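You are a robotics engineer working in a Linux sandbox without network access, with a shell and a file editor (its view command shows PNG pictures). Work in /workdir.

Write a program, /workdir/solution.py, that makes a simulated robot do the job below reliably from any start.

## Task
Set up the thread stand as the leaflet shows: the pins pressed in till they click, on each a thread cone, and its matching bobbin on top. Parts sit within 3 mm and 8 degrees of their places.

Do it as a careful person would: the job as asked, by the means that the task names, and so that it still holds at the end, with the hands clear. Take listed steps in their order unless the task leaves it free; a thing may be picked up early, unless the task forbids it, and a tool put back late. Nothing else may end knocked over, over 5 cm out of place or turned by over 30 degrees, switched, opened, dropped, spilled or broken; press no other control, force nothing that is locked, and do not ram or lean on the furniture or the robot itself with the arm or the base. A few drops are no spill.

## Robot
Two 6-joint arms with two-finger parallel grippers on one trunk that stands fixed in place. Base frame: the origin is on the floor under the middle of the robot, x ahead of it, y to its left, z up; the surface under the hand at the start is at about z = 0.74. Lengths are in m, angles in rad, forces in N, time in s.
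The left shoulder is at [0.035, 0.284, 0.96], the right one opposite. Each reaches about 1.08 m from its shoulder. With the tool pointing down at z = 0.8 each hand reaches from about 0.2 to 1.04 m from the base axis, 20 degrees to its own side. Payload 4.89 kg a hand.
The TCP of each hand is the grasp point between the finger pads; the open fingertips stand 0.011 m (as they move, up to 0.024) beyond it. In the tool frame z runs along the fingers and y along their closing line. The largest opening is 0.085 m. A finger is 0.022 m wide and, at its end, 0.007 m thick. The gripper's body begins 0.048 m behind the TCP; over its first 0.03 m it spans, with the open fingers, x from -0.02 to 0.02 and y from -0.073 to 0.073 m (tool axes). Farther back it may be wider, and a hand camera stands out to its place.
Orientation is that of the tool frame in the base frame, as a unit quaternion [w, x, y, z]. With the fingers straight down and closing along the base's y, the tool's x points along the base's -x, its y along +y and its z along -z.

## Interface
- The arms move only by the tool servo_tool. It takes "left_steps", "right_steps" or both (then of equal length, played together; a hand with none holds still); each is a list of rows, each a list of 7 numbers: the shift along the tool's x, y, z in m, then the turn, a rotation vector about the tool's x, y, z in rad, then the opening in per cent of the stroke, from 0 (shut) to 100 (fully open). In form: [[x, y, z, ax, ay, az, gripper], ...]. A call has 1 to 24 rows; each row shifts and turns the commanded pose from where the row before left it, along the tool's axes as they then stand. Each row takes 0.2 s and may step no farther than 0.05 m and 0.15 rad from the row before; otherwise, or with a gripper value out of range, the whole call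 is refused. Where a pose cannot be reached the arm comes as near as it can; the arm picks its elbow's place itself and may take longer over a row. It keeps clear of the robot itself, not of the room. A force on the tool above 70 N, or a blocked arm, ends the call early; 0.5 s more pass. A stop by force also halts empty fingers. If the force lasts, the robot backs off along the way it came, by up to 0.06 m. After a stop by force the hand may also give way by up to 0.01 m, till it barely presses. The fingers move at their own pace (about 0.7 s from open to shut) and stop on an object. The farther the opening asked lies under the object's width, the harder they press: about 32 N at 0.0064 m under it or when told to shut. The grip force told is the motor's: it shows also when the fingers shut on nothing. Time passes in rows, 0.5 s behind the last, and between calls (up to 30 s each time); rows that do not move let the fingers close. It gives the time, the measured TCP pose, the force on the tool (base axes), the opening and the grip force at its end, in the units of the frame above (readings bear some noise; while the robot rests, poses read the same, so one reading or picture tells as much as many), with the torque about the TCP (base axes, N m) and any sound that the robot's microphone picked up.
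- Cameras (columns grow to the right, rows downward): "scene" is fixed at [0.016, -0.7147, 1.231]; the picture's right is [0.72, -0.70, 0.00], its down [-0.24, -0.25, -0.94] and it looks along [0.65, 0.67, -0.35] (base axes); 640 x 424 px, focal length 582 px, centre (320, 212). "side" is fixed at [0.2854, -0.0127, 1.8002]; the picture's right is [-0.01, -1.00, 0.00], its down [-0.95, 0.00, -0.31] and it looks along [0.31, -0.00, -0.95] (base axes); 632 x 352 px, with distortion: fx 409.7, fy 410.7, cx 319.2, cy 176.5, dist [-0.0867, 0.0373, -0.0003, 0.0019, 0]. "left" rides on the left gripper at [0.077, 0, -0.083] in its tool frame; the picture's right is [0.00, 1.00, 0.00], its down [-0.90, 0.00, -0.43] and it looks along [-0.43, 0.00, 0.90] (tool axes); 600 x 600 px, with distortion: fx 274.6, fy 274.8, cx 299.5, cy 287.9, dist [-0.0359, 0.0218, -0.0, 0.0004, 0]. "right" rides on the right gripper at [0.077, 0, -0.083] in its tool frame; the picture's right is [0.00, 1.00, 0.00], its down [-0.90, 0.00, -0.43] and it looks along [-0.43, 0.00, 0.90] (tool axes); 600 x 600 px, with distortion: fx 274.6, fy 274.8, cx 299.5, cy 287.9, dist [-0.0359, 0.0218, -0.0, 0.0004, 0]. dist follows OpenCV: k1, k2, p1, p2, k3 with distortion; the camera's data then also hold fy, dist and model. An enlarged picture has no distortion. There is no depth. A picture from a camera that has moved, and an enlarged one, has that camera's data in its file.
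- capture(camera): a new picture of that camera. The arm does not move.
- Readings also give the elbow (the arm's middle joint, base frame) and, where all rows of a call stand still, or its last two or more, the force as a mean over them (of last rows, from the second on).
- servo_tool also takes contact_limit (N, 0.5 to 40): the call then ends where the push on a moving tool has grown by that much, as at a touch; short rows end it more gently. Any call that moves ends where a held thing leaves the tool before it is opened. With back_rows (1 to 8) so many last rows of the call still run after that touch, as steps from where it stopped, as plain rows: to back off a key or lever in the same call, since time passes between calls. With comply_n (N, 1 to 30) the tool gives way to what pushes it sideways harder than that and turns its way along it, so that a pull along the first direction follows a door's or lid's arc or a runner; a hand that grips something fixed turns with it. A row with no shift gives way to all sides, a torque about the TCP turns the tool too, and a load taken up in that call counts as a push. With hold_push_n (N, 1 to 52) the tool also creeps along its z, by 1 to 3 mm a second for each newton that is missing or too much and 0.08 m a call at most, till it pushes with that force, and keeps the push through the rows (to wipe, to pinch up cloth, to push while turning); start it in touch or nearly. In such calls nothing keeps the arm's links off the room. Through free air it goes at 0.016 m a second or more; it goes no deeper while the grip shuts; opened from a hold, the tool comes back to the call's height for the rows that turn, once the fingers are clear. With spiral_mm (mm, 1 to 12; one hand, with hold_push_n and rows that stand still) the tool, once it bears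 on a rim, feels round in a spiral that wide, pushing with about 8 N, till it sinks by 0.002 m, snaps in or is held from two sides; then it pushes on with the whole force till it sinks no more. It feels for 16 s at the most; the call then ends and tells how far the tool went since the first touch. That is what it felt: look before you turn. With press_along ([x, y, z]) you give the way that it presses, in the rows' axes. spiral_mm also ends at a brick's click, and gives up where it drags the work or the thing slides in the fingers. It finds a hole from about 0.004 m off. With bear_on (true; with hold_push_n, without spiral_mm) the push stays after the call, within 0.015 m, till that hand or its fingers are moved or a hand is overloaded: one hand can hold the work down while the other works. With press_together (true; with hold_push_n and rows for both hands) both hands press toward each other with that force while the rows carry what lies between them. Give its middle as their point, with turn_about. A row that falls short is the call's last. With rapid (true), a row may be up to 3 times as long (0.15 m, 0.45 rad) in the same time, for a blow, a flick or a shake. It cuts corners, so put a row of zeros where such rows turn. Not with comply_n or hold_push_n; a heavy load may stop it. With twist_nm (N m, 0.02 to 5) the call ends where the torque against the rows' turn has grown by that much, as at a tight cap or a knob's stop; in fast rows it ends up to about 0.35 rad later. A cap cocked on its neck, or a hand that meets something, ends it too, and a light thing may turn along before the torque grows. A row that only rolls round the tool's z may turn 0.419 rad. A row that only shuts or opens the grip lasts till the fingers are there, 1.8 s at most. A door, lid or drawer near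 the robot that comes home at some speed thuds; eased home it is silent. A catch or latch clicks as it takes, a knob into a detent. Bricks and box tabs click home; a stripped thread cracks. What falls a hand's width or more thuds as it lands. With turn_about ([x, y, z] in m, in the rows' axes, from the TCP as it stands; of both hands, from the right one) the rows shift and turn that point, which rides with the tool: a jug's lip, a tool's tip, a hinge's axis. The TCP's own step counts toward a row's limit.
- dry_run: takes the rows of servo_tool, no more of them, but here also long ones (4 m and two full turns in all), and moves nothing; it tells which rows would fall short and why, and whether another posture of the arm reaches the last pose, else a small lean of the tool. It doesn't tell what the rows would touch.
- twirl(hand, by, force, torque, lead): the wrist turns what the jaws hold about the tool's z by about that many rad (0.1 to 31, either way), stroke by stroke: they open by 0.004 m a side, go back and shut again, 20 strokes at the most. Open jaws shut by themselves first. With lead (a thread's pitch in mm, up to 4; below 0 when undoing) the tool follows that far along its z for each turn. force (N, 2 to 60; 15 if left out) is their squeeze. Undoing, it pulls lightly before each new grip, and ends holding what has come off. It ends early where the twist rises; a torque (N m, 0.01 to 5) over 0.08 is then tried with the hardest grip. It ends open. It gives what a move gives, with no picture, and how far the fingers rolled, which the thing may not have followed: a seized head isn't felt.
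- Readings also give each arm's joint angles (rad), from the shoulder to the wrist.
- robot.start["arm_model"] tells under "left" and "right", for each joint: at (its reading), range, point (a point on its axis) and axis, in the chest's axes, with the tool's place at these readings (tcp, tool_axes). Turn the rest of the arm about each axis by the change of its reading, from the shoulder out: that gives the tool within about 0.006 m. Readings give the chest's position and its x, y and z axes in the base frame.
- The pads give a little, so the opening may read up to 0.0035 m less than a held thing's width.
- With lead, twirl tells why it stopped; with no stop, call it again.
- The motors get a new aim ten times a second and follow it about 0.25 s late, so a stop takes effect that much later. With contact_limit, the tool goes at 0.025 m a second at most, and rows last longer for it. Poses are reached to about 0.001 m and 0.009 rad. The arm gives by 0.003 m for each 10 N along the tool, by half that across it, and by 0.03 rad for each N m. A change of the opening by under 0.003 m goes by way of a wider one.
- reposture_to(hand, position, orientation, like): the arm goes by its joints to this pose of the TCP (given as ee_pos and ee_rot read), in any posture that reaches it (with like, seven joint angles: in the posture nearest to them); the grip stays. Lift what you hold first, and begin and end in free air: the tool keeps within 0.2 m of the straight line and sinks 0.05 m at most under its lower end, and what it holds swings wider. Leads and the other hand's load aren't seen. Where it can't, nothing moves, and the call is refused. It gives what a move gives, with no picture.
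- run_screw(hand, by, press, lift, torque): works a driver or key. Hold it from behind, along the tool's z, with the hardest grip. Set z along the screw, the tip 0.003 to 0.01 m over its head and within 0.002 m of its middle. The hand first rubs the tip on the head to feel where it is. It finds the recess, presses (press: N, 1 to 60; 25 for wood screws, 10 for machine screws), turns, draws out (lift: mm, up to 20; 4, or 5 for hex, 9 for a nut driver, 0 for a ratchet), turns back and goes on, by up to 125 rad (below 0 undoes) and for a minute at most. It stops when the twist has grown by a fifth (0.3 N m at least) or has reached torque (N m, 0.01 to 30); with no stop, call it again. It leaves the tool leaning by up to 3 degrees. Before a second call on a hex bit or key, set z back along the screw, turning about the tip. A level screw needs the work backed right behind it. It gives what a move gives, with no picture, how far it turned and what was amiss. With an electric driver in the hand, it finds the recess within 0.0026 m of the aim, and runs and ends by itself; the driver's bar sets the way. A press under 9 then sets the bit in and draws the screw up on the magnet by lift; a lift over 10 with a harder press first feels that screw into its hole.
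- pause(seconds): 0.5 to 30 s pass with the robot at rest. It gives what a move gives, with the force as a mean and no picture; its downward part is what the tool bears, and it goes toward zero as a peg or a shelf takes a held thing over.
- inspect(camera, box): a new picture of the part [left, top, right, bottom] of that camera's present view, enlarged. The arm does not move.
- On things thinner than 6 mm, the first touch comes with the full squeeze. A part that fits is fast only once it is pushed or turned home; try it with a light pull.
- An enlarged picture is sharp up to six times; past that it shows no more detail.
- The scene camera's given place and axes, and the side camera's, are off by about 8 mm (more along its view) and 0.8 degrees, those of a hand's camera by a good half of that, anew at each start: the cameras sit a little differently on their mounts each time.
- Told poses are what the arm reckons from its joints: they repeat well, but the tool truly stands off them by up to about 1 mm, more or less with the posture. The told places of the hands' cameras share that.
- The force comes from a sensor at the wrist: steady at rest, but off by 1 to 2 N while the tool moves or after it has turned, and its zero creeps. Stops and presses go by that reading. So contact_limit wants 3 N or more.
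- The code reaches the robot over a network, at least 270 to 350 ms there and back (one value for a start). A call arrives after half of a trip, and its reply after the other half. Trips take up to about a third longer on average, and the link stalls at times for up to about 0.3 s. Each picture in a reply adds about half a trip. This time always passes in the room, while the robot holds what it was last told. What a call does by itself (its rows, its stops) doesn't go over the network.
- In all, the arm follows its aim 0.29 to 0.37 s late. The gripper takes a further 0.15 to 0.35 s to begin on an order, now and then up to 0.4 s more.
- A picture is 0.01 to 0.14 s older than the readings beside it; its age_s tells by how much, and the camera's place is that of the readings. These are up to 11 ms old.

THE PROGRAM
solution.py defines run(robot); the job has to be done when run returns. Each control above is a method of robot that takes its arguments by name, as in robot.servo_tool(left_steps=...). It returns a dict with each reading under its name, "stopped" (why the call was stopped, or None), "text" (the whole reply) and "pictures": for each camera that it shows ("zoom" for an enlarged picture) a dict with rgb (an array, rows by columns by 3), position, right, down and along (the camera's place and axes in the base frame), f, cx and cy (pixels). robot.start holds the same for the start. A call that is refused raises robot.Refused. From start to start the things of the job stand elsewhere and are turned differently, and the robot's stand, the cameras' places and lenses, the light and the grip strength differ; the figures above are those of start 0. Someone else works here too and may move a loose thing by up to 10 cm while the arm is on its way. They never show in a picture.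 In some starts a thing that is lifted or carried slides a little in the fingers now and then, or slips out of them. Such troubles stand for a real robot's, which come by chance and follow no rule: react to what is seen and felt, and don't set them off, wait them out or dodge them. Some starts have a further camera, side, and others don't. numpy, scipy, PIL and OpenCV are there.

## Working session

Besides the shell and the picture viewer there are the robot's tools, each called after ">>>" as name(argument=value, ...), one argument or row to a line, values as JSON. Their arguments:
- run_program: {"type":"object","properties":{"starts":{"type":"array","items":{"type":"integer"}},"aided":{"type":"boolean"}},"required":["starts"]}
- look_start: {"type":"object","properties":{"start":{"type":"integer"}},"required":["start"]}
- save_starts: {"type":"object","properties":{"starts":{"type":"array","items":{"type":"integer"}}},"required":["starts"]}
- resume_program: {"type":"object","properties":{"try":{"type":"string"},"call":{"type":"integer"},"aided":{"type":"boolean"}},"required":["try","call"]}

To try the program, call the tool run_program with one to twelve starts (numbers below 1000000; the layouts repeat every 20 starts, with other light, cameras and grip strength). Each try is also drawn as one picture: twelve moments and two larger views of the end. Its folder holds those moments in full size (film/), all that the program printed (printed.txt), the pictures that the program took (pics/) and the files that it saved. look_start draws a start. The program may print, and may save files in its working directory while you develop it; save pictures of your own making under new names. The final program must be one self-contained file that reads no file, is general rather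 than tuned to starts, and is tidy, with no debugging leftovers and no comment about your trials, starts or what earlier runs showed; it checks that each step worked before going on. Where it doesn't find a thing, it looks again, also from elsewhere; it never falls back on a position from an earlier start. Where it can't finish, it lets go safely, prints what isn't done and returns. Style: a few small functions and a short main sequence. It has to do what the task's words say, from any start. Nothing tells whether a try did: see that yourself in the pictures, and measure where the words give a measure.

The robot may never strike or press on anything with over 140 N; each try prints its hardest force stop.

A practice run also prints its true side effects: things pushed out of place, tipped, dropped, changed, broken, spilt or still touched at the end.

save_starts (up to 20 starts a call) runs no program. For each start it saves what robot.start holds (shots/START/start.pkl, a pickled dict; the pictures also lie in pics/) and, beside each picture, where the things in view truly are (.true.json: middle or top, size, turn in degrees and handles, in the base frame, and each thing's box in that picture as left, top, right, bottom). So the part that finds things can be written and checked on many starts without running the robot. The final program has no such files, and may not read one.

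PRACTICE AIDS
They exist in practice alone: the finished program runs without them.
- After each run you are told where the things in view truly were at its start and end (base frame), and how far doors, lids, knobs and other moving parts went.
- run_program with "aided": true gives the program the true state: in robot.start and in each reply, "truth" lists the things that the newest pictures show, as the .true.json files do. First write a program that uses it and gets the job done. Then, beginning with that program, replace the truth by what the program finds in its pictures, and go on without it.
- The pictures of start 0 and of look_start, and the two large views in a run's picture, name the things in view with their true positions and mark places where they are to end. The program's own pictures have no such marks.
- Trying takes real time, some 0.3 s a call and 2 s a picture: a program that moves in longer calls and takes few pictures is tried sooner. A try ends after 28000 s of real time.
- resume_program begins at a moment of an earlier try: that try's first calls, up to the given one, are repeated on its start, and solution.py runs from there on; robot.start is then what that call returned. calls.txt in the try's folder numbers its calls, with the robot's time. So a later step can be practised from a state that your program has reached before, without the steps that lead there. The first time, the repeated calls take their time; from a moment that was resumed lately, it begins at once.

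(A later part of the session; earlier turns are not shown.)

```bash
cd /workdir && cat src/e_task.py
```

```text
# ---------------------------------------------------------------- choosing a grip

# Across each part and along it: the width between the pads, the height on the part at which it is
# pinched, and how far the fingertips reach past that point.
ACROSS = {"pin": (6, 83, 16), "cone": (33, 42, 11), "bobbin": (25, 6.5, 4)}
ALONG = {"pin": (8.6, 16.3, -3.6), "cone": (56, 28, 8), "bobbin": (11.5, 5.7, 4)}


def grips(part):
    """Ways to take the part, the plainest first: (tool pose in the part's frame, width between the pads)."""
    def grip(width, height, depth, pitch=0.0, roll=0.0, aside=0):
        shift = pose((aside * MM, 0, depth * MM - fingertip(width * MM)))
        return tool_pose(height * MM * UP, 0, pitch, roll) @ shift, width * MM

    width, height, depth = ACROSS[part.kind]
    ways = [grip(width, height, depth, pitch) for pitch in (0, -0.25, 0.25, -0.5, 0.5)]
    if not part.lying:
        return ways
    heights = (50, 36, 64, 80) if part.kind == "pin" else (ALONG[part.kind][1], height)
    pitches = (-1.6, 1.6, -1.1, 1.1, -0.5)
    by_the_flank = [grip(width, at, min(depth, 0.8 * width), pitch) for pitch in pitches for at in heights]
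    by_the_ends = [grip(*ALONG[part.kind], 0, side * np.pi / 2, aside) for aside in (0, 7, -7) for side in (1, -1)]
    return by_the_flank + ways + by_the_ends


def opening_for(part, width):
    return width + (8 if part.lying else 14) * MM


def best_pose(bench, hand, part, load, width):
    """(Cost, tool pose) for the roomiest way to hold the part as `load` where it is."""
    gripper = gripper_points(opening_for(part, width))
    others = [thing for thing in bench.things() if thing is not part and not thing.carries(part)]
    floor = part.points[:, 2].min() + 1.5 * MM
    options = [(np.inf, None)]
    for spin in np.arange(24) * np.pi / 12:
        T = part.T @ pose(turn=spin * UP) @ inv(load.T)
        yaw, pitch, roll = hand.coordinates(T)[3:]
        if abs(pitch) > (1.2 if part.lying else 0.8) or abs(roll) > 0.5:
            continue
        T = raised(T, max(0, floor - apply(T, gripper[gripper[:, 2] > 0])[:, 2].min()))
        points, (heading, wrist, reached) = apply(T, gripper), hand.wrist(T)
        off_the_table = min(points[:, 2].min(), wrist[:, 2].min() - 0.08) > TABLE_Z
        if reached and off_the_table and hand.reaches(raised(hand.aloft(T, load), 0.02)):
            room = min(min(thing.distance(points), thing.distance(wrist) - 0.07) for thing in others)
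            twist = abs(yaw - heading) + abs(yaw - hand.coordinates(hand.T)[3])
            slant = abs(pitch) + 8 * (part.lying or part.kind == "pin") * max(0, abs(roll) - 0.1)
            failures = sum(alike(T, failed) for failed in bench.failed_grips)
            if room > -MM:
                options.append((10 * MM / np.clip(room, MM, 15 * MM) + 0.1 * twist + 1.5 * slant + 10 * failures, T))
    return min(options, key=lambda option: option[0])


def best_grip(bench, hands, part, seat, limit=np.inf):
    """(Hand, tool pose, width) for a grip that suits where the part is and its seat, if one is given; or None."""
    least, best = limit, None
    for rank, (grip, width) in enumerate(grips(part)):
        load = replace(part, T=inv(grip))
        for hand in hands:
            cost, T = best_pose(bench, hand, part, load, width)
            if seat and cost < least:
                cost += best_pose(bench, hand, seat, load, width)[0]
            cost += 0.05 * rank + 0.2 * hand.parked
            if cost < least:
                least, best = cost, (hand, T, width)
        if least < (3 if seat else 1.5):
            break
    return best


def choose(bench, hands, seat):
    """The next part to take, with the seat if it can go straight there; else it is only to be moved clear."""
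    parts = sorted(bench.like(seat), key=lambda part: norm(part.at(0.5) - seat.at(0.5)))
    if not parts:
        raise Unfinished(f"no {seat.colour} {seat.kind} was found")
    return next((way for way in product(parts, (seat, None)) if best_grip(bench, hands, *way)), (parts[0], None))


# ---------------------------------------------------------------- picking and placing

def holds(hand):
    """Whether the fingers still have the part between them."""
    if hand.reply["stopped"]:
        hand.set_jaws(0)
    return abs(hand.gap / hand.width - 1) < 0.6


def release(hand):
    hand.set_jaws(opening_for(hand.held, hand.width))
    hand.load = None
    hand.rise()


def set_down(hand, T=None):
    """Put the held part down at this tool pose, or else where it was taken from; False if it fell on the way."""
    T = hand.source.T @ inv(hand.load.T) if T is None else T
    if holds(hand) and hand.travel(raised(T, hand.load.length + 0.02)):
        hand.move(raised(T, -0.04), contact_limit=TOUCH)
    kept = holds(hand)
    release(hand)
    return kept


def set_clear(bench, hands, hand, seat):
    """Put the held part down in the open, so that it can be taken from there to the seat."""
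    for limit, spot in product((7, np.inf), bench.clear_spots(hand.source)):
        T = best_pose(bench, hand, spot, hand.load, hand.width)[1]
        if T is not None and best_grip(bench, hands, spot, seat, limit):
            if set_down(hand, T):
                bench.note(spot)
            return


def drag_poses(bench, part, track):
    """Poses with the shut fingers on the part from which they have room along the track, the roomiest first."""
    top, side = np.r_[part.at(0.5)[:2], part.points[:, 2].max()], np.cross(UP, unit(track[-1] - track[5]))
    ways = product(sorted(spread(10 * MM, 3 * MM), key=abs), (0, 0.3), spread(1.6, np.pi / 2))
    poses = [pose(top + aside * side, lean * side) @ tool_pose(fingertip(0) * UP, yaw) for aside, lean, yaw in ways]
    swept = [bench.room(np.vstack([apply(T, gripper_points(0)) + shift for shift in track[::3]]), part) for T in poses]
    return [poses[i] for i in np.argsort(-np.minimum(swept, 4 * MM), kind="stable") if swept[i] > 0]


def drag_clear(bench, hands, part):
    """Set the shut fingers on a part that they cannot get round, and draw it toward the open."""
    bench.forget(part)
    bench.failed_grips.clear()
    for aside in (0, 1.2, -1.2):
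        track = bench.way_out(part, (-0.5, aside, 0))
        for T, hand in product(drag_poses(bench, part, track), hands):
            if hand.reaches(hand.aloft(T, None)):
                hand.travel(hand.aloft(T, None), 0)
                hand.move(raised(T, -0.012), contact_limit=TOUCH)
                hand.move(*(pose(shift) @ hand.T for shift in track), hold_push_n=TOUCH)
                hand.rise()
                return


def see_again(bench, view, part):
    """The part as this picture shows it, or as last seen if it is hidden; None if it is not there."""
    bench.forget(part)
    if not bench.shows(part, view):
        return part
    part = locate(view, part, 12 * MM, 6 * MM, 0.25 if part.lying else min(8 * MM / part.length, 0.25))
    if part.score < (0.7 if part.kind == "pin" and not part.lying else 0.55) or not has_colour(view, part):
        return None
    bench.note(part)
    return part


def grasp(hand, part, T, width):
    """Feel down to the pose and shut the fingers; if they do not get the part, leave it."""
    if not hand.move(T, raised(T, -5 * MM * part.lying), contact_limit=TOUCH):
        hand.move(raised(hand.T, fingertip(width) - fingertip(hand.gap)))
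    hand.load, hand.source, hand.width = part.moved(inv(hand.T)), part, width
    if hand.T[2, 3] - T[2, 3] < 4.5 * MM:
        hand.set_jaws(0)
        if holds(hand):
            return True
    release(hand)
    return False


def pick(bench, hands, part, seat):
    """Take the part, looking at it from high up and from close by; gives the hand that has it, or None."""
    hand, T, width = best_grip(bench, hands, part, seat)
    grip = inv(part.T) @ T
    hand.travel(hand.aloft(T, None), opening_for(part, width))
    for margin in (0.08, 0.03):
        view = hand.look([part.at(share) for share in np.linspace(0, 1, 9)], margin)
        if margin > 0.05:
            bench.take_in(view)
        part = see_again(bench, view, part)
        if not part:
            break
        _, T, width = best_grip(bench, [hand], part, seat) or (hand, part.T @ grip, width)
        above = hand.aloft(T, None, part.points[:, 2].max() + 0.015)
        astride = above @ pose((0, (inv(above) @ T)[1, 3], 0))
        if not hand.travel(astride, opening_for(part, width)):
            break
    else:
        if grasp(hand, part, T, width):
            bench.forget(part)
            return hand
    bench.failed_grips.append(T)
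    return None


def see_load(view):
    """The held part, which may have slid down in the fingers, or tipped, or both."""
    slid = locate(view, view.held, 3 * MM, 25 * MM, 0.02)
    tipped = locate(view, view.held, 12 * MM, MM if slid.score > 0.75 else 25 * MM, 0.3)
    return ranked([slid, tipped])[0]


def aim(bench, hand, kind, colour):
    """From one picture of the held part and its support: the tool pose that seats the part, or None."""
    support = bench.seat(SUPPORT[kind], colour)
    view = hand.look(np.r_[support.points, hand.held.points])
    held = see_load(view)
    if held.score < 0.65:
        return None
    hand.load = held.moved(inv(hand.T))
    if norm(held.at(0) - view.held.at(0)) > 8 * MM:
        return None
    seen = locate(replace(view, held=held), support, 15 * MM, 0.1 * MM, 0.002)
    if seen.score < (0.8 if kind == "pin" else 0.5):
        bench.stand = find_stand(hand) or bench.stand
        return None
    bench.stand = bench.stand.moved(pose((seen.at(1) - support.at(1)) * (1, 1, 0)))
    upright = turned(hand.T, np.cross(held.axis, UP), held.at(0))
    return pose(bench.seat(kind, colour).at(0) - held.at(0)) @ upright


def insert(hand, goal):
    """Lower the held part onto its support, and push a pin till it clicks; False if it does not go home."""
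    kind, hand.clicks = hand.load.kind, 0
    entry = raised(goal, STROKE[kind] + 5 * MM)
    if hand.move(entry, entry):
        hand.move(raised(goal, -4 * MM), contact_limit=TOUCH)
    if not holds(hand) or hand.T[2, 3] - goal[2, 3] > 9 * MM:
        return False
    for beyond in (7.5 * MM, 12 * MM):
        if kind == "pin" and not hand.clicks:
            hand.move(raised(goal, -beyond), raised(goal, -beyond), contact_limit=30)
            hand.move(hand.measured(), hand.measured())
    return kind != "pin" or hand.clicks > 0


def see_seat(hand, seat):
    """The part that a picture shows on or near the seat, or None."""
    view = hand.look(seat.points)
    part = locate(view, seat, 12 * MM, 12 * MM, 0.04)
    return part if part.score > 0.55 and has_colour(view, part) else None


def sits(bench, hand, seat):
    """Whether a part is on its seat; one that is only near it is noted as loose."""
    part = see_seat(hand, seat)
    if part and norm(part.at(0) - seat.at(0)) > (1.5 if seat.kind == "pin" else 3) * MM:
        bench.note(part)
        return False
    return part is not None


def place(bench, hand, kind, colour):
    """Bring the held part to its seat and let go; True if it was heard or seen to sit there."""
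    for nudge in (0, 0, 0, 1.5, -1.5, 3, -3):
        goal = best_pose(bench, hand, bench.seat(kind, colour), hand.load, hand.width)[1]
        if goal is None:
            break
        arrived = hand.travel(raised(goal @ pose((0 if kind == "pin" else -0.015, 0, 0)), STROKE[kind] + 0.03))
        goal = aim(bench, hand, kind, colour) if arrived and holds(hand) else None
        home = goal is not None and insert(hand, goal @ pose((nudge * MM, 0, 0)))
        if home or not holds(hand):
            release(hand)
            return home and kind == "pin" or sits(bench, hand, bench.seat(kind, colour))
    return False


def stays_home(bench, hands, colour):
    """Whether a finished stack is still right down; if its pin has come up, press it home again by the bobbin."""
    seat = bench.seat("bobbin", colour)
    hand = handiest(hands, seat.at(1))
    hand.travel(hand.aloft(tool_pose(seat.at(1)), None), 12 * MM)
    for _ in range(3):
        bobbin = see_seat(hand, seat)
        if not bobbin or bobbin.at(0)[2] - seat.at(0)[2] < 1.3 * MM:
            return bobbin is not None
        touch = tool_pose(bobbin.at(1) + fingertip(hand.gap) * UP)
        hand.move(raised(touch, 0.02), raised(touch, 0.02))
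        hand.move(raised(touch, -9 * MM), raised(touch, -9 * MM), contact_limit=30)
        hand.rise()
    return False


# ---------------------------------------------------------------- the job

def mount(bench, hands, kind, colour):
    """Get one part onto its seat, finding it again if it is moved or falls."""
    for _ in range(15):
        seat = bench.seat(kind, colour)
        survey(bench, hands, [seat], near=min(hands, key=lambda hand: hand.parked).T[:3, 3])
        part, goal = choose(bench, hands, seat)
        if bench.stuck(part) or not best_grip(bench, hands, part, goal):
            drag_clear(bench, hands, part)
            continue
        hand = pick(bench, hands, part, goal)
        if hand and goal and place(bench, hand, kind, colour):
            return
        if hand and not goal:
            set_clear(bench, hands, hand, seat)
        if hand and hand.load:
            set_down(hand)
    raise Unfinished(f"the {kind} for the {colour} place could not be mounted")


def run(robot):
    hands = right, left = Hand(robot, "right"), Hand(robot, "left")
    right.other, left.other = left, right
    todo = list(STEPS)
    try:
        bench = Bench(get_bearings(hands), todo)
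        survey(bench, hands, [bench.seat(*step) for step in STEPS])
        for step in STEPS:
            mount(bench, hands, *step)
            todo.remove(step)
        todo += [("stack", colour) for colour in COLOURS if not stays_home(bench, hands, colour)]
    except (Unfinished, robot.Refused) as reason:
        print(f"Stopped: {reason}.")
    for hand in hands:
        if hand.load:
            set_down(hand)
        hand.park()
    undone = ", ".join(f"the {kind} at the {colour} place" for kind, colour in todo)
    print(f"Not done: {undone}." if todo else "The thread stand is set up.")
```

```bash
cd /workdir && ls runs | tail -15 && grep -B2 "stays_home" runs/034_start40/log.txt | head -40; for d in runs/034_*; do echo $d $(grep -B1 "stays_home" $d/log.txt | grep -o "bobbin/[a-z]*@\[[^]]*\]" | awk '{print $NF}' | tr -d ']' | tr '\n' ' '); done
```

```text
031_start6
032_start15
033_start12
034_start35
034_start36
034_start37
034_start38
034_start39
034_start40
034_start41
034_start42
034_start43
034_start44
034_start45
034_start46
#382 t=926    view 101 right see_seat T[721.5  43.9 923.8][-0.002  0.001 -0.001]
#382 t=926 locate see_seat  bobbin/red@[721.3  43.9 852. ] ax[0. 0. 1.] s0.00 0.012 0.012 0.04 -> bobbin/red@[721.6  43.6 853.2] ax[0.002 0.001 1.   ] s0.85 (0.1s)
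#382 t=926 stays_home run  (right left) red -> True (0.2s)
--
#384 t=929    view 102 right see_seat T[721.1 -30.1 924.4][-0.002 -0.005  0.001]
#384 t=929 locate see_seat  bobbin/orange@[721.2 -30.1 852. ] ax[0. 0. 1.] s0.00 0.012 0.012 0.04 -> bobbin/orange@[721.5 -30.6 852.2] ax[-0. -0.  1.] s0.87 (0.2s)
#384 t=929 stays_home run  (right left) orange -> True (0.2s)
--
#386 t=932    view 103 right see_seat T[ 720.9 -104.1  923.5][ 0.005  0.002 -0.002]
#386 t=932 locate see_seat  bobbin/yellow@[ 721.1 -104.1  852. ] ax[0. 0. 1.] s0.00 0.012 0.012 0.04 -> bobbin/yellow@[ 721.2 -104.5  852.1] ax[ 0.001 -0.     1.   ] s0.88 (0.1s)
#386 t=932 stays_home run  (right left) yellow -> True (0.2s)
--
#388 t=935    view 104 right see_seat T[654.1  43.8 924.4][ 0.005  0.002 -0.003]
#388 t=935 locate see_seat  bobbin/green@[653.3  44.  830. ] ax[0. 0. 1.] s0.00 0.012 0.012 0.04 -> bobbin/green@[654.3  42.4 830.2] ax[ 0.002 -0.001  1.   ] s0.85 (0.1s)
#388 t=935 stays_home run  (right left) green -> True (0.2s)
--
#390 t=938    view 105 right see_seat T[652.5 -29.3 924. ][-0.003 -0.005  0.002]
#390 t=938 locate see_seat  bobbin/blue@[653.2 -30.  830. ] ax[0. 0. 1.] s0.00 0.012 0.012 0.04 -> bobbin/blue@[653.9 -29.7 830.2] ax[0.001 0.002 1.   ] s0.84 (0.2s)
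#390 t=938 stays_home run  (right left) blue -> True (0.2s)
--
#392 t=941    view 106 right see_seat T[ 652.9 -103.9  923. ][-0.004  0.001 -0.001]
#392 t=941 locate see_seat  bobbin/purple@[ 653.1 -104.   830. ] ax[0. 0. 1.] s0.00 0.012 0.012 0.04 -> bobbin/purple@[ 652.5 -103.4  830. ] ax[-0.001  0.003  1.   ] s0.85 (0.1s)
#392 t=941 stays_home run  (right left) purple -> True (0.2s)
runs/034_start35 851.7 852.1 829.9 829.9 829.9
runs/034_start36 852.2 852.1 852.3 830.1 830.2
runs/034_start37 852.1 851.8 851.7 829.7 829.7
runs/034_start38 851.6 851.6 829.9 829.6 829.6
runs/034_start39 852.5 852.2 852.2 830.1 829.9 829.8
runs/034_start40 853.2 852.2 852.1 830.2 830.2
runs/034_start41 851.8 851.8 851.8 829.6 829.5 829.6
runs/034_start42 851.7 851.8 851.9 829.8 829.8 829.8
runs/034_start43 851.9 852.1 829.8 829.9 829.9
runs/034_start44 852.1 852.1 829.9
runs/034_start45 851.9 852.2 829.9 829.7 829.7
runs/034_start46 852.1 851.8 829.8 829.9
```

```bash
cd /workdir && cat src/a_head.py src/b_vision.py
```

```text
"""Set up the thread stand: press in six pins, put a cone on each, then its bobbin.

All things are found by fitting their outlines to pictures of the hand cameras.
Poses are 4 x 4 matrices in the base frame; a thing's origin is the middle of its foot.
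"""
from dataclasses import dataclass, field, replace
from itertools import product

import cv2
import numpy as np
from numpy.linalg import inv, norm
from scipy.optimize import least_squares
from scipy.spatial.transform import Rotation

MM = 0.001
UP = np.array([0.0, 0.0, 1.0])
TABLE_Z = 0.74
MAT = 3 * MM
# The leaflet's order of work, and its colours from left to right: upper tier, then lower tier.
COLOURS = ("red", "orange", "yellow", "green", "blue", "purple")
STEPS = list(product(("pin", "cone", "bobbin"), COLOURS))
# Middle hue and half width in degrees, and least saturation.
HUES = {"red": (-8, 16, 0.25), "orange": (23, 10, 0.42), "yellow": (52, 15, 0.38), "green": (133, 37, 0.25),
        "blue": (219, 19, 0.35), "purple": (283, 36, 0.25), "wood": (31, 13, 0.32)}

# Turned parts as (radius, height) from foot to top; boards as boxes and holes.
PROFILES = {
    "hole": MM * np.array([(3.5, -0.01), (3.5, 0)]),
    "pin": MM * np.array([(2.2, 0), (3.1, 1.2), (3.1, 12), (8, 12), (8, 20.6), (3, 21), (3, 93), (1.2, 99)]),
    "cone": MM * np.array([(3.5, 0), (21, 0), (21, 4.2), (18.5, 4.8), (16.5, 52), (7.5, 54), (7.5, 56), (3.5, 56)]),
    "bobbin": MM * np.array([(3.5, 0), (12.7, 0), (12.7, 0.9), (11.5, 0.9), (11.5, 10.2), (12.7, 11.5), (3.5, 11.5)]),
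}
BOXES = {
    "stand": MM * np.array([[(-68, -118, 0), (0, 118, 22)], [(0, -118, 0), (68, 118, 44)]]),
    "block": MM * np.array([[(-45, -69, 0), (45, 69, 18)]]),
    "leaflet": MM * np.array([[(0, -230, 0), (600, 230, 330)]]),
}
HOLES = {
    "stand": MM * np.array([(x, y, z) for x, z in ((34, 44), (-34, 22)) for y in (74, 0, -74)]),
    "block": MM * np.array([(x, y, 18) for x in (-24, 24) for y in (48, 0, -48)]),
}
# How high over its hole each part's foot sits, and how far it slides along its support to get there.
SEAT = {"hole": 0, "pin": -12 * MM, "cone": 9 * MM, "bobbin": 65 * MM}
STROKE = {"pin": 12 * MM, "cone": 78 * MM, "bobbin": 22 * MM}
SUPPORT = {"pin": "hole", "cone": "pin", "bobbin": "cone"}
TRAVEL_Z = TABLE_Z + 0.16


class Unfinished(Exception):
    """The job cannot go on."""


# ---------------------------------------------------------------- geometry

def pose(position=(0, 0, 0), turn=(0, 0, 0)):
    T = np.eye(4)
    T[:3, :3] = Rotation.from_rotvec(turn).as_matrix()
    T[:3, 3] = position
    return T


def apply(T, points):
    return np.asarray(points) @ T[:3, :3].T + T[:3, 3]


def turn_of(T):
    return Rotation.from_matrix(T[:3, :3]).as_rotvec()


def unit(v):
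    return v / (norm(v, axis=-1, keepdims=True) + 1e-12)


def circle(radius, height, count=24):
    a = np.arange(count) * 2 * np.pi / count
    return np.c_[radius * np.cos(a), radius * np.sin(a), np.full(count, height)]


def corners(box):
    return np.array(list(product(*np.transpose(box))))


def raised(T, distance):
    return pose(distance * UP) @ T


def turned(T, turn, pivot):
    return pose(pivot, turn) @ pose(-pivot) @ T


def alike(a, b):
    return norm((a - b)[:3, 3]) < 0.01 and norm(turn_of(inv(a) @ b)) < 0.15


def tool_pose(position, yaw=0.0, pitch=0.0, roll=0.0):
    """Fingers down and camera toward the robot at zero angles; pitch raises the camera."""
    return pose(position, yaw * UP) @ pose(turn=(0, np.pi + pitch, 0)) @ pose(turn=(roll, 0, 0))


LYING = pose(turn=(0, -np.pi / 2 - 0.07, 0))


@dataclass(eq=False)
class Thing:
    """A part, hole or board at the pose T, and how well a picture bore that out."""
    kind: str
    colour: str
    T: np.ndarray = field(default_factory=pose)
    score: float = 0.0

    @property
    def length(self):
        return PROFILES[self.kind][-1, 1] if self.kind in PROFILES else BOXES[self.kind][-1, 1, 2]

    @property
    def axis(self):
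        return self.T[:3, 2]

    @property
    def points(self):
        return np.vstack(self.solids())

    @property
    def lying(self):
        return abs(self.axis[2]) < 0.9

    def at(self, share):
        """The point on the axis at this share of the length: 0 is the foot, 1 the top."""
        return self.T[:3, 3] + share * self.length * self.axis

    def moved(self, T):
        return replace(self, T=T @ self.T)

    def resting(self, T, spot):
        """The thing turned as T, with its middle over the spot and its lowest point at the spot's height."""
        thing = replace(self, T=T)
        return thing.moved(pose(spot - np.r_[thing.at(0.5)[:2], thing.points[:, 2].min()]))

    def carries(self, other):
        """Whether both are turned parts that stand on the same axis."""
        upright = self.kind in PROFILES and not self.lying and not other.lying
        return upright and norm((self.at(0.5) - other.at(0.5))[:2]) < 0.01

    def holes(self):
        return [Thing("hole", "dark", self.T @ pose(hole)) for hole in HOLES.get(self.kind, ())]

    def solids(self):
        """Convex pieces that make up the thing, each as its corner points."""
        if self.kind in BOXES:
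            return [apply(self.T, corners(box)) for box in BOXES[self.kind]]
        profile = PROFILES[self.kind]
        return [apply(self.T, np.r_[circle(*a), circle(*b)]) for a, b in zip(profile, profile[1:]) if b[1] > a[1]]

    def distance(self, points):
        """About how near the points come; a shaft is taken to be thicker, so that it cannot pass between them."""
        local = apply(inv(self.T), points)
        if self.kind in BOXES:
            return min(np.maximum(low - local, local - high).max(1).min() for low, high in BOXES[self.kind])
        out, up = np.hypot(local[:, 0], local[:, 1]), local[:, 2]
        if out.min() > 0.1:
            return out.min() - 0.02
        return min(np.max([out - max(radius, 7 * MM), up - height, -up], 0).min()
                   for radius, height in PROFILES[self.kind])

    def hides(self, points, eye):
        """For each point, whether the thing stands between it and the eye."""
        steps = np.arange(1, 120, 1.5)[:, None, None] * MM
        ray = apply(inv(self.T), points + steps * unit(eye - points))
        if self.kind in BOXES:
            return np.any([((ray > low) & (ray < high)).all(-1) for low, high in BOXES[self.kind]], (0, 1))
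        radius, height = PROFILES[self.kind].T
        return (np.hypot(ray[..., 0], ray[..., 1]) < np.interp(ray[..., 2], height, radius, 0, 0) - 0.05 * MM).any(0)

    def outline(self, eye):
        """Points along the edges that show from the eye, and the edges' directions there."""
        if self.kind in BOXES:
            lines = board_lines(self.kind)
        else:
            lines = turned_lines(PROFILES[self.kind], apply(inv(self.T), eye))
        points = apply(self.T, np.vstack([p for p, _ in lines]))
        ways = np.vstack([w for _, w in lines]) @ self.T[:3, :3].T
        shown = ~self.hides(points, eye)
        return points[shown], ways[shown]


def rim(radius, height, centre=(0, 0, 0)):
    points = circle(radius, height, int(16 + 2 * radius / MM))
    return points + centre, unit(np.cross(UP, points))


def line(a, b, spacing):
    count = int(norm(b - a) / spacing)
    return a + np.outer((np.arange(count) + 0.5) / max(count, 1), b - a), np.tile(unit(b - a), (count, 1))


def board_lines(kind):
    lines = [rim(3.5 * MM, 0, hole) for hole in HOLES[kind] if kind == "stand"]
    for box in BOXES[kind]:
        top = corners(box)[[1, 3, 7, 5, 1]]
        lines += [line(a, b, 4 * MM) for a, b in zip(top, top[1:])]
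    return lines


def turned_lines(profile, eye):
    """The sharp rims of a turned part, and the lines where its flanks turn away from the eye."""
    ways = unit(np.diff(profile, axis=0))
    sharp = np.r_[True, (ways[1:] * ways[:-1]).sum(1) < 0.6, True]
    lines = [rim(*corner) for corner in profile[sharp]]
    for (r0, h0), (r1, h1) in zip(profile, profile[1:]):
        radius = r0 + (r1 - r0) * (eye[2] - h0) / (h1 - h0 + 1e-9)
        if abs(radius) < norm(eye[:2]):
            for side in (-1, 1):
                a = np.arctan2(eye[1], eye[0]) + side * np.arccos(radius / norm(eye[:2]))
                out = np.array([np.cos(a), np.sin(a), 0])
                lines.append(line(r0 * out + h0 * UP, r1 * out + h1 * UP, 2 * MM))
    return lines


def fingertip(gap):
    """How far the fingertips stand beyond the TCP at this opening."""
    return np.interp(gap / MM, (0, 25, 42, 60, 85), (24, 23.4, 21.7, 18.6, 11)) * MM


def gripper_boxes(gap):
    """Fingers, body and wrist as boxes in the tool frame."""
    g, tip = gap / 2 / MM, fingertip(gap) / MM
    side = np.array([[(-11, g, tip - 41), (11, g + 7, tip)], [(-8, g + 7, tip - 41), (8, g + 13, tip - 6)],
                     [(-15, g, tip - 60), (15, g + 38, tip - 42)], [(-20, 0.7 * g, -90), (20, g / 4 + 63, -44)]])
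    body = [[(-20, -30, -90), (20, 30, -56)], [(-38, -38, -190), (38, 38, -104)], [(-58, -17, -124), (-30, 17, -84)]]
    return MM * np.r_[side, np.sort(side * (1, -1, 1), 1), body]


def gripper_points(gap):
    """Points all through the gripper and its camera, in the tool frame."""
    boxes = np.r_[gripper_boxes(gap), MM * np.array([[(60, -17, -124), (103, 17, -76)]])]
    grids = [[np.linspace(a, b, 2 + int((b - a) / (8 * MM))) for a, b in box.T] for box in boxes]
    return np.vstack([list(product(*grid)) for grid in grids])


# ---------------------------------------------------------------- seeing

@dataclass(eq=False)
class View:
    """A picture with its camera's pose T (x right, y down, z along) and lens."""
    rgb: np.ndarray
    T: np.ndarray
    f: float
    centre: np.ndarray
    tool: np.ndarray
    gap: float
    held: Thing = None
    enough: float = 0.75  # the share of an outline that has to show for a full score
    taken: np.ndarray = None  # the pixels that belong to known things

    @property
    def eye(self):
        return self.T[:3, 3]

    def project(self, points):
        local = (np.asarray(points) - self.eye) @ self.T[:3, :3]
        return local[..., :2] / np.maximum(local[..., 2:], MM) * self.f + self.centre

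    def rays(self, pixels):
        return np.c_[(pixels - self.centre) / self.f, np.ones(len(pixels))] @ self.T[:3, :3].T

    def pixel_size(self, point):
        return max((point - self.eye) @ self.T[:3, 2], 0.03) / self.f

    def shows(self, points):
        """For each point, whether it is in the picture and not behind the gripper or its load."""
        pixels = self.project(points)
        framed = ((pixels > 2) & (pixels < np.array(self.rgb.shape[1::-1]) - 3)).all(1)
        eye = apply(inv(self.tool), self.eye)
        boxes = gripper_boxes(self.gap) + np.array([[-MM], [MM]])
        cross = (boxes[:, :, None] - eye) / (apply(inv(self.tool), points) - eye + 1e-9)
        enter, leave = cross.min(1).max(-1), cross.max(1).min(-1)
        clear = ~((enter < leave) & (enter < 1) & (leave > 0)).any(0)
        return framed & clear & (~self.held.hides(points, self.eye) if self.held else True)

    def weight(self, shown):
        """What each shown point of an outline can add to its score."""
        return 1 / max(shown.sum(), self.enough * len(shown))

    def edges(self, thing):
        """The thing's outline in this picture: points, pixels, normals, and which of them show."""
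        points, ways = thing.outline(self.eye)
        pixels = self.project(points)
        normals = unit(self.project(points + ways * 0.1 * MM) - pixels)[:, ::-1] * (1, -1)
        return points, pixels, normals, self.shows(points)

    def mask(self, things):
        inside = np.zeros(self.rgb.shape[:2], np.uint8)
        for thing in things:
            for solid in thing.solids():
                fill(inside, self.project(solid), 1)
        return inside


def sample(image, pixels):
    pixels = pixels.astype(np.float32)
    return cv2.remap(image, pixels[..., 0], pixels[..., 1], cv2.INTER_LINEAR, borderMode=cv2.BORDER_REPLICATE)


def fill(image, pixels, value):
    cv2.fillConvexPoly(image, cv2.convexHull(np.round(pixels).astype(np.int32)), float(value))


def likeness(rgb, colour):
    """How much each pixel has this colour, from 0 to 1."""
    hue, saturation, value = np.moveaxis(cv2.cvtColor(rgb, cv2.COLOR_RGB2HSV), -1, 0)
    if colour == "dark":
        return np.interp(value, (0.25, 0.45), (1, 0))
    if colour == "white":
        return np.interp(saturation, (0.25, 0.4), (1, 0)) * np.interp(value, (0.25, 0.7), (0, 1))
    middle, width, vivid = HUES[colour]
    return (np.interp(abs((hue - middle + 180) % 360 - 180), (width, width + 4), (1, 0))
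            * np.interp(saturation, (vivid - 0.1, vivid + 0.05), (0, 1)) * np.interp(value, (0.06, 0.14), (0, 1)))


def edge_directions(rgb):
    """Cosine and sine of twice each edge's direction; they fade out where there is no edge."""
    smooth = cv2.GaussianBlur(rgb, (0, 0), 0.8)
    gx, gy = cv2.Sobel(smooth, -1, 1, 0, scale=1 / 8), cv2.Sobel(smooth, -1, 0, 1, scale=1 / 8)
    xx, xy, yy = (gx * gx).sum(2), (gx * gy).sum(2), (gy * gy).sum(2)
    strength = xx + yy + 0.015 ** 2
    return (xx - yy) / strength, 2 * xy / strength


def make_template(solids, spots, ways, weight):
    """What a thing would add to the edge and colour maps, and the cell at which that patch begins."""
    low = np.floor(np.vstack([spots, *solids]).min(0)) - 5
    size = (np.vstack([spots, *solids]).max(0) - low).astype(int) + 7
    inside = np.zeros(size[::-1], np.float32)
    for solid in solids:
        fill(inside, solid - low, 1)
    around = cv2.dilate(inside, np.ones((9, 9))) - inside
    template = np.zeros((*inside.shape, 3), np.float32)
    template[..., 2] = 0.5 * inside / inside.sum() - 0.3 * around / around.sum()
    (dx, dy), (column, row) = ways.T, np.round(spots - low).astype(int).T
    np.add.at(template, (row, column), np.c_[dy * dy - dx * dx, -2 * dx * dy, 0 * dx] * weight)
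    return template, low


def scan(view, guess, radius, normal=UP):
    """Slide the guess across the normal, by up to `radius`, to where its outline and colour suit the picture best."""
    points, ways = guess.outline(view.eye)
    shown = view.shows(points)
    if shown.sum() < 20:
        return replace(guess, score=0.0)
    plane = pose(guess.at(0.5), np.cross(UP, normal))
    eye = apply(inv(plane), view.eye)
    cell = 1.5 * MM if guess.kind in BOXES else max(view.pixel_size(guess.at(0.5)), 0.5 * MM)

    def flat(p):
        rays = apply(inv(plane), p) - eye
        return (eye + rays * eye[2] / np.maximum(-rays[:, 2:], 0.02))[:, :2] / cell

    spots = flat(points[shown])
    ways = unit(flat((points + ways * 0.1 * MM)[shown]) - spots)
    template, low = make_template([flat(solid) for solid in guess.solids()], spots, ways, view.weight(shown))
    size, reach = template.shape[1::-1], int(radius / cell)
    x, y = np.meshgrid(*[(low[i] + np.arange(-reach, size[i] + reach)) * cell for i in (0, 1)])
    pixels = view.project(apply(plane, np.dstack([x, y, 0 * x])))
    rgb = sample(view.rgb, pixels)
    features = np.dstack([*edge_directions(rgb), likeness(rgb, guess.colour)]).astype(np.float32)
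    scores = cv2.matchTemplate(features, template, cv2.TM_CCORR)
    if view.taken is not None:
        scores -= sample(view.taken, pixels[-int(low[1]):, -int(low[0]):][:len(scores), :len(scores)])
    _, score, _, best = cv2.minMaxLoc(scores)
    return replace(guess, T=pose(plane[:3, :2] @ (np.array(best) - reach) * cell) @ guess.T, score=score)


def nearest_edges(light, pixels, normals, reach):
    """Along each normal, the distance in pixels to the likeliest edge, and how clear that is (0 to 1)."""
    steps = np.arange(-np.ceil(2 * reach) - 2, np.ceil(2 * reach) + 3) / 2
    spots = pixels[:, None] + steps[:, None] * normals[:, None]
    along = (normals[:, ::-1] * (1, -1))[:, None]
    colours = np.mean([sample(light, spots + k * along) for k in (-1.5, 0, 1.5)], 0)
    slope = norm(np.gradient(colours, axis=1) / np.sqrt(colours.mean(1, keepdims=True) + 0.005), axis=2)
    before, here, after = slope[:, :-2], slope[:, 1:-1], slope[:, 2:]
    clear = (here >= before) * (here > after) * here ** 2 / (here ** 2 + 0.012 ** 2)
    best = np.arange(len(pixels)), (clear * here ** 0.5 * np.exp(-(steps[1:-1] / reach) ** 2)).argmax(1)
    exact = steps[1:-1] + 0.25 * (after - before) / np.maximum(2 * here - before - after, 1e-6)
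    return np.clip(exact[best], -2 * reach, 2 * reach), clear[best]


def refine(view, thing, guess, sideways, height, lean):
    """Fit the outline to the picture's edges; the score is the share of it that found its edge."""
    light = cv2.GaussianBlur(view.rgb ** 2.2, (0, 0), 0.8)
    stiffness = (3 / np.array([sideways, sideways, height, lean, lean, 1 if guess.kind in BOXES else lean])) ** 2
    total = np.r_[thing.at(0.5) - guess.at(0.5), turn_of(thing.T @ inv(guess.T))]
    for span in (0.8, 0.8, 0.6, 0.5, 0.4, 0.3, 0.3, 0.3):
        points, pixels, normals, shown = view.edges(thing)
        if shown.sum() < 20:
            return replace(guess, score=0.0)
        points, pixels, normals, middle = points[shown], pixels[shown], normals[shown], thing.at(0.5)
        reach = span * max(MM / view.pixel_size(middle), 2.5) + 1
        offset, clear = nearest_edges(light, pixels, normals, reach)
        motions = [*np.eye(3), *(np.cross(axis, points - middle) for axis in np.eye(3))]
        slopes = np.array([((view.project(points + 1e-5 * m) - pixels) * normals).sum(1) / 1e-5 for m in motions])
        step = np.zeros(6)
        for _ in range(4):
            weight = 10 * clear / len(clear) / ((0.4 * reach) ** 2 + (offset - step @ slopes) ** 2)
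            step = np.linalg.solve(slopes * weight @ slopes.T + np.diag(stiffness),
                                   slopes * weight @ offset - stiffness * total)
        total += step
        thing = replace(thing, T=pose(step[:3]) @ turned(thing.T, step[3:], middle))
    return replace(thing, score=np.sum(clear * np.exp(-(1.2 * offset / reach) ** 4)) * view.weight(shown))


def has_colour(view, thing):
    inside = view.mask([thing]) > 0
    return inside.any() and likeness(view.rgb[inside][None], thing.colour).mean() > 0.3


def locate(view, guess, sideways, height, lean):
    """The thing near the guess, which may be off by that much sideways, in height and in lean."""
    middle = guess.at(0.5)
    hinge, normal = unit(np.cross(guess.axis, view.eye - middle)), UP
    if guess is view.held:
        view, hinge, normal = replace(view, held=None, enough=0.3), view.tool[:3, 1], -view.tool[:3, 2]
    starts = [raised(turned(guess.T, angle * hinge, middle), up)
              for angle in spread(lean, max(lean / 12, 2 * MM / max(guess.length, 20 * MM)))
              for up in spread(height, max(height / 12, 2 * MM))]
    rough = ranked(scan(view, replace(guess, T=T), sideways, normal) for T in starts)
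    return ranked(refine(view, thing, guess, sideways, height, lean) for thing in [guess, *rough[:3]])[0]


def spread(limit, step):
    return np.arange(-int(limit / step), int(limit / step) + 1) * step


def ranked(things):
    return sorted(things, key=lambda thing: -thing.score)


def patches(view, colour, level):
    """Places, about 5 cm apart, where the picture shows this colour on a level plane."""
    mask = cv2.erode((likeness(view.rgb, colour) > 0.5).astype(np.uint8), np.ones((3, 3)))
    rays = view.rays(np.argwhere(mask)[:, ::-1])
    spots = view.eye + rays * (level - view.eye[2]) / np.minimum(rays[:, 2:], -0.1)
    _, cell, count = np.unique(np.round(spots[:, :2] / 0.05) @ (1, 1000), return_inverse=True, return_counts=True)
    return [spots[cell == i].mean(0) for i in np.flatnonzero(count > 20)]


def search(view, kind, colour, known=()):
    """A thing of this kind standing on the table beside the known things, or None."""
    def in_the_open(point):
        return not any(other.hides(point[None], view.eye)[0] for other in known)

    thing = Thing(kind, colour)
    spots = filter(in_the_open, patches(view, colour, TABLE_Z + 0.7 * thing.length))
    rough = ranked(scan(view, thing.moved(pose((x, y, TABLE_Z + MAT), yaw * UP)), 0.035)
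                   for x, y, _ in spots for yaw in spread(0.45 if kind in BOXES else 0, 0.1))
    likely = [guess for guess in rough[:3] if guess.score > (0.6 if kind in BOXES else 0.95)]
    fits = ranked(refine(view, guess, guess, 0.02, 0.02 if kind in BOXES else 4 * MM, 0.02) for guess in likely)
    return next((fit for fit in fits if fit.score > 0.55 and has_colour(view, fit) and in_the_open(fit.at(1))), None)


def search_hole(view, hole):
    """The best fit of a pin that has fallen into the hole and may lean in it."""
    def merit(pin):  # a pin seen end-on would fit any collar, so length in the picture counts too
        return pin.score + 0.5 * norm(np.cross(pin.axis, unit(view.eye - pin.at(0))))

    leans = [hole.T @ pose(turn=(x, y, 0)) @ pose(-6 * MM * UP) for x, y in product(spread(0.5, 0.04), repeat=2)]
    rough = sorted((scan(view, Thing("pin", "white", T), 4 * MM) for T in leans), key=merit)
    return ranked(refine(view, guess, guess, 5 * MM, 5 * MM, 0.1) for guess in rough[-5:])[0]


def search_fallen(view, part, spot, radius, known):
    """Guesses, the best first, at how a part lies or stands near the spot, on the table or on one of the boards."""
    view = replace(view, taken=cv2.dilate(view.mask(known), np.ones((5, 5))))
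    turns = [pose(turn=yaw * UP) @ LYING for yaw in spread(np.pi, min(7 * MM / part.length, 0.2))]
    turns += [] if part.kind == "pin" else [pose()]
    spots = [np.r_[spot[:2], TABLE_Z + MAT + level] for level in (0, 20 * MM, 44 * MM)]
    return ranked(ranked(scan(view, part.resting(T, spot), radius) for spot in spots)[0] for T in turns)
```

```bash
cd /workdir && cat src/c_hand.py src/d_bench.py
```

```text
# ---------------------------------------------------------------- the arms

OPEN = 0.085  # the largest opening
TOUCH = 4  # the force that counts as a touch
PADS = 12 * MM * UP  # about where a part is pinched, in the tool frame
CAMERA = pose((0.077, 0, -0.083), (0, -np.arcsin(0.43), 0)) @ pose(turn=np.pi / 2 * UP)


class Hand:
    """One arm: the pose it was last sent to, what it holds, and its camera."""

    def __init__(self, robot, name):
        self.robot, self.name, self.side = robot, name, 1 if name == "left" else -1
        self.base = np.add(robot.start["chest position"], robot.start["arm_model"][name]["point"][0])
        self.lens = robot.start["pictures"][name]
        self.mount_error, self.height_error, self.reading_error = np.eye(4), 0.0, np.zeros(3)
        self.other, self.parked, self.clicks = None, False, 0
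        self.load, self.source, self.width = None, None, 0.0
        self.read(robot.start)
        self.T, self.opening = self.measured(), min(self.gap, OPEN)

    def read(self, reply):
        self.reply, self.gap = reply, reply[self.name + "_finger_gap"]
        self.clicks += any(sound in reply.get("text", "") for sound in ("snap", "click"))

    def measured(self):
        turn = Rotation.from_quat(np.roll(self.reply[self.name + "_ee_rot"], -1)).as_rotvec()
        return pose(self.reply[self.name + "_ee_pos"] - self.reading_error, turn)

    @property
    def held(self):
        return self.load.moved(self.T) if self.load else None

    def wrist(self, T):
        """For a tool pose: the arm's heading, the wrist's three joints, and whether the arm gets there."""
        last = apply(T, (0, 0, -0.242))
        x, y, _ = last - self.base
        heading = np.arctan2(y, x) + self.side * np.arcsin(0.134 / max(np.hypot(x, y), 0.134))
        across = np.array([-np.sin(heading), np.cos(heading), 0])
        link = np.cross(T[:3, 2], across)
        middle = last - 0.1 * unit(link)
        first = middle + 0.134 * self.side * across
        reached = 0.25 < norm(first - self.base) < 0.805 and norm(link) > 0.45 and unit(link) @ T[:3, 0] < 0.985
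        return heading, np.array([first, middle, last]), reached

    def reaches(self, T):
        return self.wrist(T)[2]

    def drawn_in(self, T):
        """The pose, moved toward the shoulder till the arm reaches it."""
        inward = unit((self.base - T[:3, 3]) * (1, 1, 0))
        return next(filter(self.reaches, (pose(d * inward) @ T for d in np.arange(0, 0.4, 0.01))), T)

    def coordinates(self, T):
        """Position, yaw, pitch and roll, the yaw counted the way that the wrist can turn."""
        yaw, pitch, roll = Rotation.from_matrix(T[:3, :3] * (-1, 1, -1)).as_euler("ZYX")
        heading = self.wrist(T)[0]
        return np.r_[T[:3, 3], heading + (yaw - heading + np.pi) % (2 * np.pi) - np.pi, pitch, -roll]

    def path(self, start, goal):
        a, b = self.coordinates(start), self.coordinates(goal)
        count = 1 + int(max(norm((b - a)[:3]) / 0.04, norm((b - a)[3:]) / 0.11))
        return [tool_pose(c[:3], *c[3:]) for c in np.linspace(a, b, count + 1)[1:]]

    def move(self, *goals, opening=None, **options):
        """Go through the poses in straight lines; False if something stopped the arm or it fell short."""
        self.opening = self.opening if opening is None else opening
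        poses = [self.T]
        for goal in goals:
            poses += self.path(poses[-1], goal)
        steps = [inv(a) @ b for a, b in zip(poses, poses[1:])]
        rows = [np.r_[step[:3, 3], turn_of(step), min(100, 100 * self.opening / OPEN)].tolist() for step in steps]
        for i in range(0, len(rows), 24):
            self.read(self.robot.servo_tool(**{self.name + "_steps": rows[i:i + 24]}, **options))
            self.T = poses[min(i + 24, len(rows))]
            if self.reply["stopped"] or "hold_push_n" in options or not alike(self.T, self.measured()):
                self.T = self.measured()
                return False
        return True

    def set_jaws(self, opening):
        self.move(self.T, opening=opening)

    def aloft(self, T, load, level=TRAVEL_Z):
        """The pose raised till the gripper and the load, however it may swing between the pads, are above the level."""
        lowest = min(apply(T, corners(box))[:, 2].min() for box in gripper_boxes(0))
        if load:
            lowest = min(lowest, apply(T, PADS)[2] - norm((load.points - PADS)[:, ::2], axis=1).max())
        return raised(T, max(0, level - lowest))

    def travel(self, goal, opening=None):
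        """Go up, across and down to the goal, unless it is very near, with the other arm out of the way."""
        self.other.park()
        self.parked = False
        if alike(self.T, goal):
            return self.move(goal, goal, opening=opening)
        up, over = self.aloft(self.T, self.load), self.aloft(goal, self.load)
        across = [self.drawn_in(self.aloft(T, self.load)) for T in self.path(up, over)]
        return self.move(up, up, *across, over, goal, goal, opening=opening)

    def rise(self, *onward):
        up = self.aloft(self.T, self.load)
        return self.move(up, up, *onward)

    def park(self):
        if not self.parked:
            self.parked = self.rise(tool_pose((0.42, 0.52 * self.side, TABLE_Z + 0.3)))

    def look(self, points, margin=15 * MM):
        """An enlarged picture around those of the points that are in sight."""
        whole = View(self.lens["rgb"], self.T @ CAMERA @ self.mount_error, self.lens["f"],
                     np.array([self.lens["cx"], self.lens["cy"]]), self.T, self.gap)
        size, shown = min(whole.rgb.shape[:2]), whole.shows(points)
        pixels = np.clip(whole.project(points), 0, size)[shown | ~shown.any()]
        border = margin / whole.pixel_size(np.mean(points, 0))
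        half = np.clip(np.ptp(pixels, axis=0).max() / 2 + border, size / 12, size / 2)
        middle = np.clip((pixels.min(0) + pixels.max(0)) / 2, half, size - half)
        box = np.r_[middle - half, middle + half].astype(int).tolist()
        picture = self.robot.inspect(camera=self.name, box=box)["pictures"]["zoom"]
        axes = np.transpose([picture[key] for key in ("right", "down", "along")])
        camera = raised(pose(picture["position"], turn_of(axes)), -self.height_error)
        self.T = camera @ inv(CAMERA)
        self.reading_error += (self.measured() - self.T)[:3, 3] / 4
        return View(picture["rgb"].astype(np.float32) / 255, camera @ self.mount_error, picture["f"],
                    np.array([picture["cx"], picture["cy"]]) - 0.5, self.T, self.gap, self.held)

    def look_over(self, target, distance=0.28, margin=0.29, yaw=0.0, pitch=0.0):
        """Go to where the camera has a free sight of the target, and take a picture of all within the margin."""
        self.travel(self.drawn_in(tool_pose(target, yaw, pitch) @ pose((-0.04, 0, -distance))))
        return self.look([target], margin)


def handiest(hands, spot):
    return min(hands, key=lambda hand: norm(hand.base - spot) + 0.1 * hand.parked)


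def calibrate(hand, stand):
    """Find how the camera really sits on the hand, from the stand's holes seen from all round."""
    sights = []
    for aside, yaw, pitch in ((0.11, 0, 0), (0, 1.5, 0.45), (0, 0.8, -0.4),
                              (-0.08, 0, 0), (0, -0.8, -0.4), (0, -1.5, 0.45)):
        view = hand.look_over(stand.at(1) + (0, hand.side * aside, 0), 0.13, 0.14, hand.side * yaw, pitch)
        for i, hole in enumerate(stand.holes()):
            seen = locate(view, hole, 0.025, 0.01 * MM, 1e-4)
            if seen.score > 0.7:
                sights.append((view, i, view.project(seen.at(0))))

    def misses(x):
        holes = apply(stand.T @ pose(x[6:9], x[9:]), HOLES["stand"])
        error = pose(x[:3], x[3:6])
        angles = [(replace(view, T=view.T @ error).project(holes[i]) - pixel) / view.f for view, i, pixel in sights]
        return np.r_[np.ravel(angles) / 5e-4, x / 0.01]

    fit = least_squares(misses, np.zeros(12), loss="soft_l1", x_scale=MM)
    if len(sights) < 22 or np.percentile(abs(fit.fun), 85) > 6:
        return None
    T = stand.T @ pose(fit.x[6:9], fit.x[9:])
    hand.mount_error = hand.mount_error @ pose(fit.x[:3], fit.x[3:6])
    hand.height_error += T[2, 3] - TABLE_Z - MAT
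    return on_mat(replace(stand, T=T))


def on_mat(board):
    return replace(board, T=pose((*board.at(0)[:2], TABLE_Z + MAT), turn_of(board.T) * UP))


def find_stand(hand):
    for x, y in ((0.66, 0), (0.62, -0.18), (0.62, 0.18), (0.45, 0)):
        stand = search(hand.look_over(np.array([x, y, TABLE_Z])), "stand", "wood")
        if stand:
            return on_mat(stand)
    return None


def get_bearings(hands):
    """Find the stand and calibrate both cameras on it."""
    stand = None
    for hand in hands:
        for _ in range(3):
            stand = stand or find_stand(hand)
            stand = stand and calibrate(hand, stand)
            if stand:
                break
        else:
            raise Unfinished(f"the {hand.name} camera could not make out the thread stand")
    return stand


# ---------------------------------------------------------------- the table

class Bench:
    """What is known about the things on the table, and which parts are still to be mounted."""

    def __init__(self, stand, todo):
        self.stand, self.todo, self.loose, self.failed_grips = stand, todo, [], []
        self.leaflet = Thing("leaflet", "white", stand.T @ pose((0.194, 0, 0), (0, 0.45, 0)))

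    def seat(self, kind, colour):
        """A part as it is to sit at the place of this colour."""
        hole = self.stand.holes()[COLOURS.index(colour)]
        return Thing(kind, {"hole": "dark", "pin": "white"}.get(kind, colour), raised(hole.T, SEAT[kind]))

    def things(self):
        return [self.stand, self.leaflet, *self.loose, *(self.seat(*step) for step in STEPS if step not in self.todo)]

    def room(self, points, part):
        """How far the points stay from all things but this part."""
        return min(thing.distance(points) for thing in self.things() if thing is not part)

    def way_out(self, part, pull):
        """Shifts, 3 mm apart, that lead the part along the pull through the middle of the gaps."""
        waist = part.points * (1, 1, 0) + (part.points[:, 2].min() + 12 * MM) * UP
        track = [np.zeros(3)]
        for _ in range(12):
            shifts = track[-1] + circle(3 * MM, 0, 16)
            track.append(max(shifts, key=lambda shift: self.room(waist + shift, part) + shift @ pull))
        return track

    def shows(self, part, view):
        """Whether the mounted parts and the gripper leave enough of this part in sight."""
        points = part.outline(view.eye)[0]
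        hidden = [self.seat(*step).hides(points, view.eye) for step in STEPS if step not in self.todo]
        return np.any(hidden, 0).mean() < 0.25 and view.shows(points).mean() > 0.5

    def stuck(self, part):
        """Whether several grips on this fallen part have failed."""
        return part.lying and sum(norm(T[:3, 3] - part.at(0.5)) < 0.05 for T in self.failed_grips) >= 3

    def empty_holes(self):
        feet = [thing.at(0.1) for thing in self.things() if thing.kind == "pin"]
        holes = [hole for thing in self.things() for hole in thing.holes()]
        return [hole for hole in holes if all(norm(foot - hole.at(0)) > 0.015 for foot in feet)]

    def like(self, thing):
        return [other for other in self.loose if (other.kind, other.colour) == (thing.kind, thing.colour)]

    def lacks(self, part):
        """Whether fewer such parts are known than are still to be mounted."""
        needed = sum(kind == part.kind and part.colour in (colour, "white") for kind, colour in self.todo)
        return len(self.like(part)) < needed

    def clear_spots(self, part):
        """The part as it could rest on the mat, the roomiest ways first."""
        lying = part.lying or part.kind == "pin"
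        turns = [pose(turn=yaw * UP) @ LYING for yaw in (-2.3, -1.7, 1.7, 2.3)] if lying else [pose()]
        spots = [part.resting(T, self.stand.at(0) + (x, y, 0))
                 for T in turns for x in (-0.15, -0.05) for y in spread(0.3, 0.04)]
        room = {spot: self.room(spot.points, part) for spot in spots}
        return sorted((spot for spot in spots if room[spot] > 0.02), key=room.get, reverse=True)

    def forget(self, thing):
        for other in self.like(thing):
            if thing.kind != "pin" or norm(other.at(0.5) - thing.at(0.5)) < 0.02:
                self.loose.remove(other)

    def note(self, thing):
        self.forget(thing)
        self.loose.append(thing)

    def take_in(self, view):
        """Note where the picture shows the parts that are still needed, standing on the table or in their block."""
        wanted = sorted({("block", "wood") if kind == "pin" else (kind, colour) for kind, colour in self.todo})
        for thing in filter(None, (search(view, *names, (self.stand, self.leaflet)) for names in wanted)):
            self.note(on_mat(thing) if thing.kind == "block" else thing)
            for hole in on_mat(thing).holes():
                pin = locate(view, Thing("pin", "white", raised(hole.T, SEAT["pin"])), 5 * MM, MM, 0.04)
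                if pin.score > 0.6 and has_colour(view, pin):
                    self.note(pin)


def check_holes(bench, view):
    """Note the pins that have fallen into holes taken to be empty."""
    for hole in bench.empty_holes():
        mouth = Thing("hole", "white", raised(hole.T, 6 * MM))
        if view.shows(mouth.points).all() and has_colour(view, mouth):
            pin = search_hole(view, hole)
            if pin.score > 0.78 and has_colour(view, pin):
                bench.note(pin)


def hunt(bench, hand, view, part, spot):
    """Look closely at what in this picture is most like the fallen part, and note it if it is."""
    known = [thing for thing in bench.things() if thing.kind not in HOLES]
    likeliest = search_fallen(view, part, spot, 0.15, known)[0]
    if likeliest.score > 0.6 and has_colour(view, likeliest):
        view = hand.look_over(likeliest.at(0.5), 0.18, 0.08)
        guesses = search_fallen(view, part, likeliest.at(0.5), 0.03, known)
        for count in (3, 1):
            guesses = ranked(locate(view, guess, 15 * MM, 30 * MM, 0.8) for guess in guesses[:count])
        part = guesses[0]
        if part.kind == "bobbin" and part.axis[2] > 0.95:  # a disc's slight lean does not show from above
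            part = replace(part, T=pose(part.at(1) - part.length * UP))
        if part.score > 0.65 and has_colour(view, part):
            bench.note(part)


def survey(bench, hands, wanted, near=None):
    """Look over the table, then again from another side, till the wanted parts are found.

    Given the place near which a part went missing, begin there and reckon that it may have fallen.
    """
    spots = [bench.stand.at(0) + (x, y, 0) for y in (0.11, 0.33, -0.33, -0.11) for x in (-0.13, 0.08)]
    if near is not None:
        spots += [bench.stand.at(0) + (x, y, 0) for x in (-0.13, 0.08) for y in (0.5, -0.5)]
        spots += [np.array([0.36, y, TABLE_Z]) for y in spread(0.5, 0.24)]
        spots = sorted([np.r_[near[:2], TABLE_Z], *spots], key=lambda spot: norm((spot - near)[:2]))
    for yaw, spot in product((0, 1.5), spots):
        if not any(map(bench.lacks, wanted)):
            return
        hand = handiest(hands, spot)
        view = hand.look_over(spot, yaw=-hand.side * yaw)
        if near is not None and wanted[0].kind == "pin":
            check_holes(bench, view)
        if near is not None and bench.lacks(wanted[0]):
            hunt(bench, hand, view, wanted[0], spot)
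        if any(map(bench.lacks, wanted)):
            bench.take_in(view)
```

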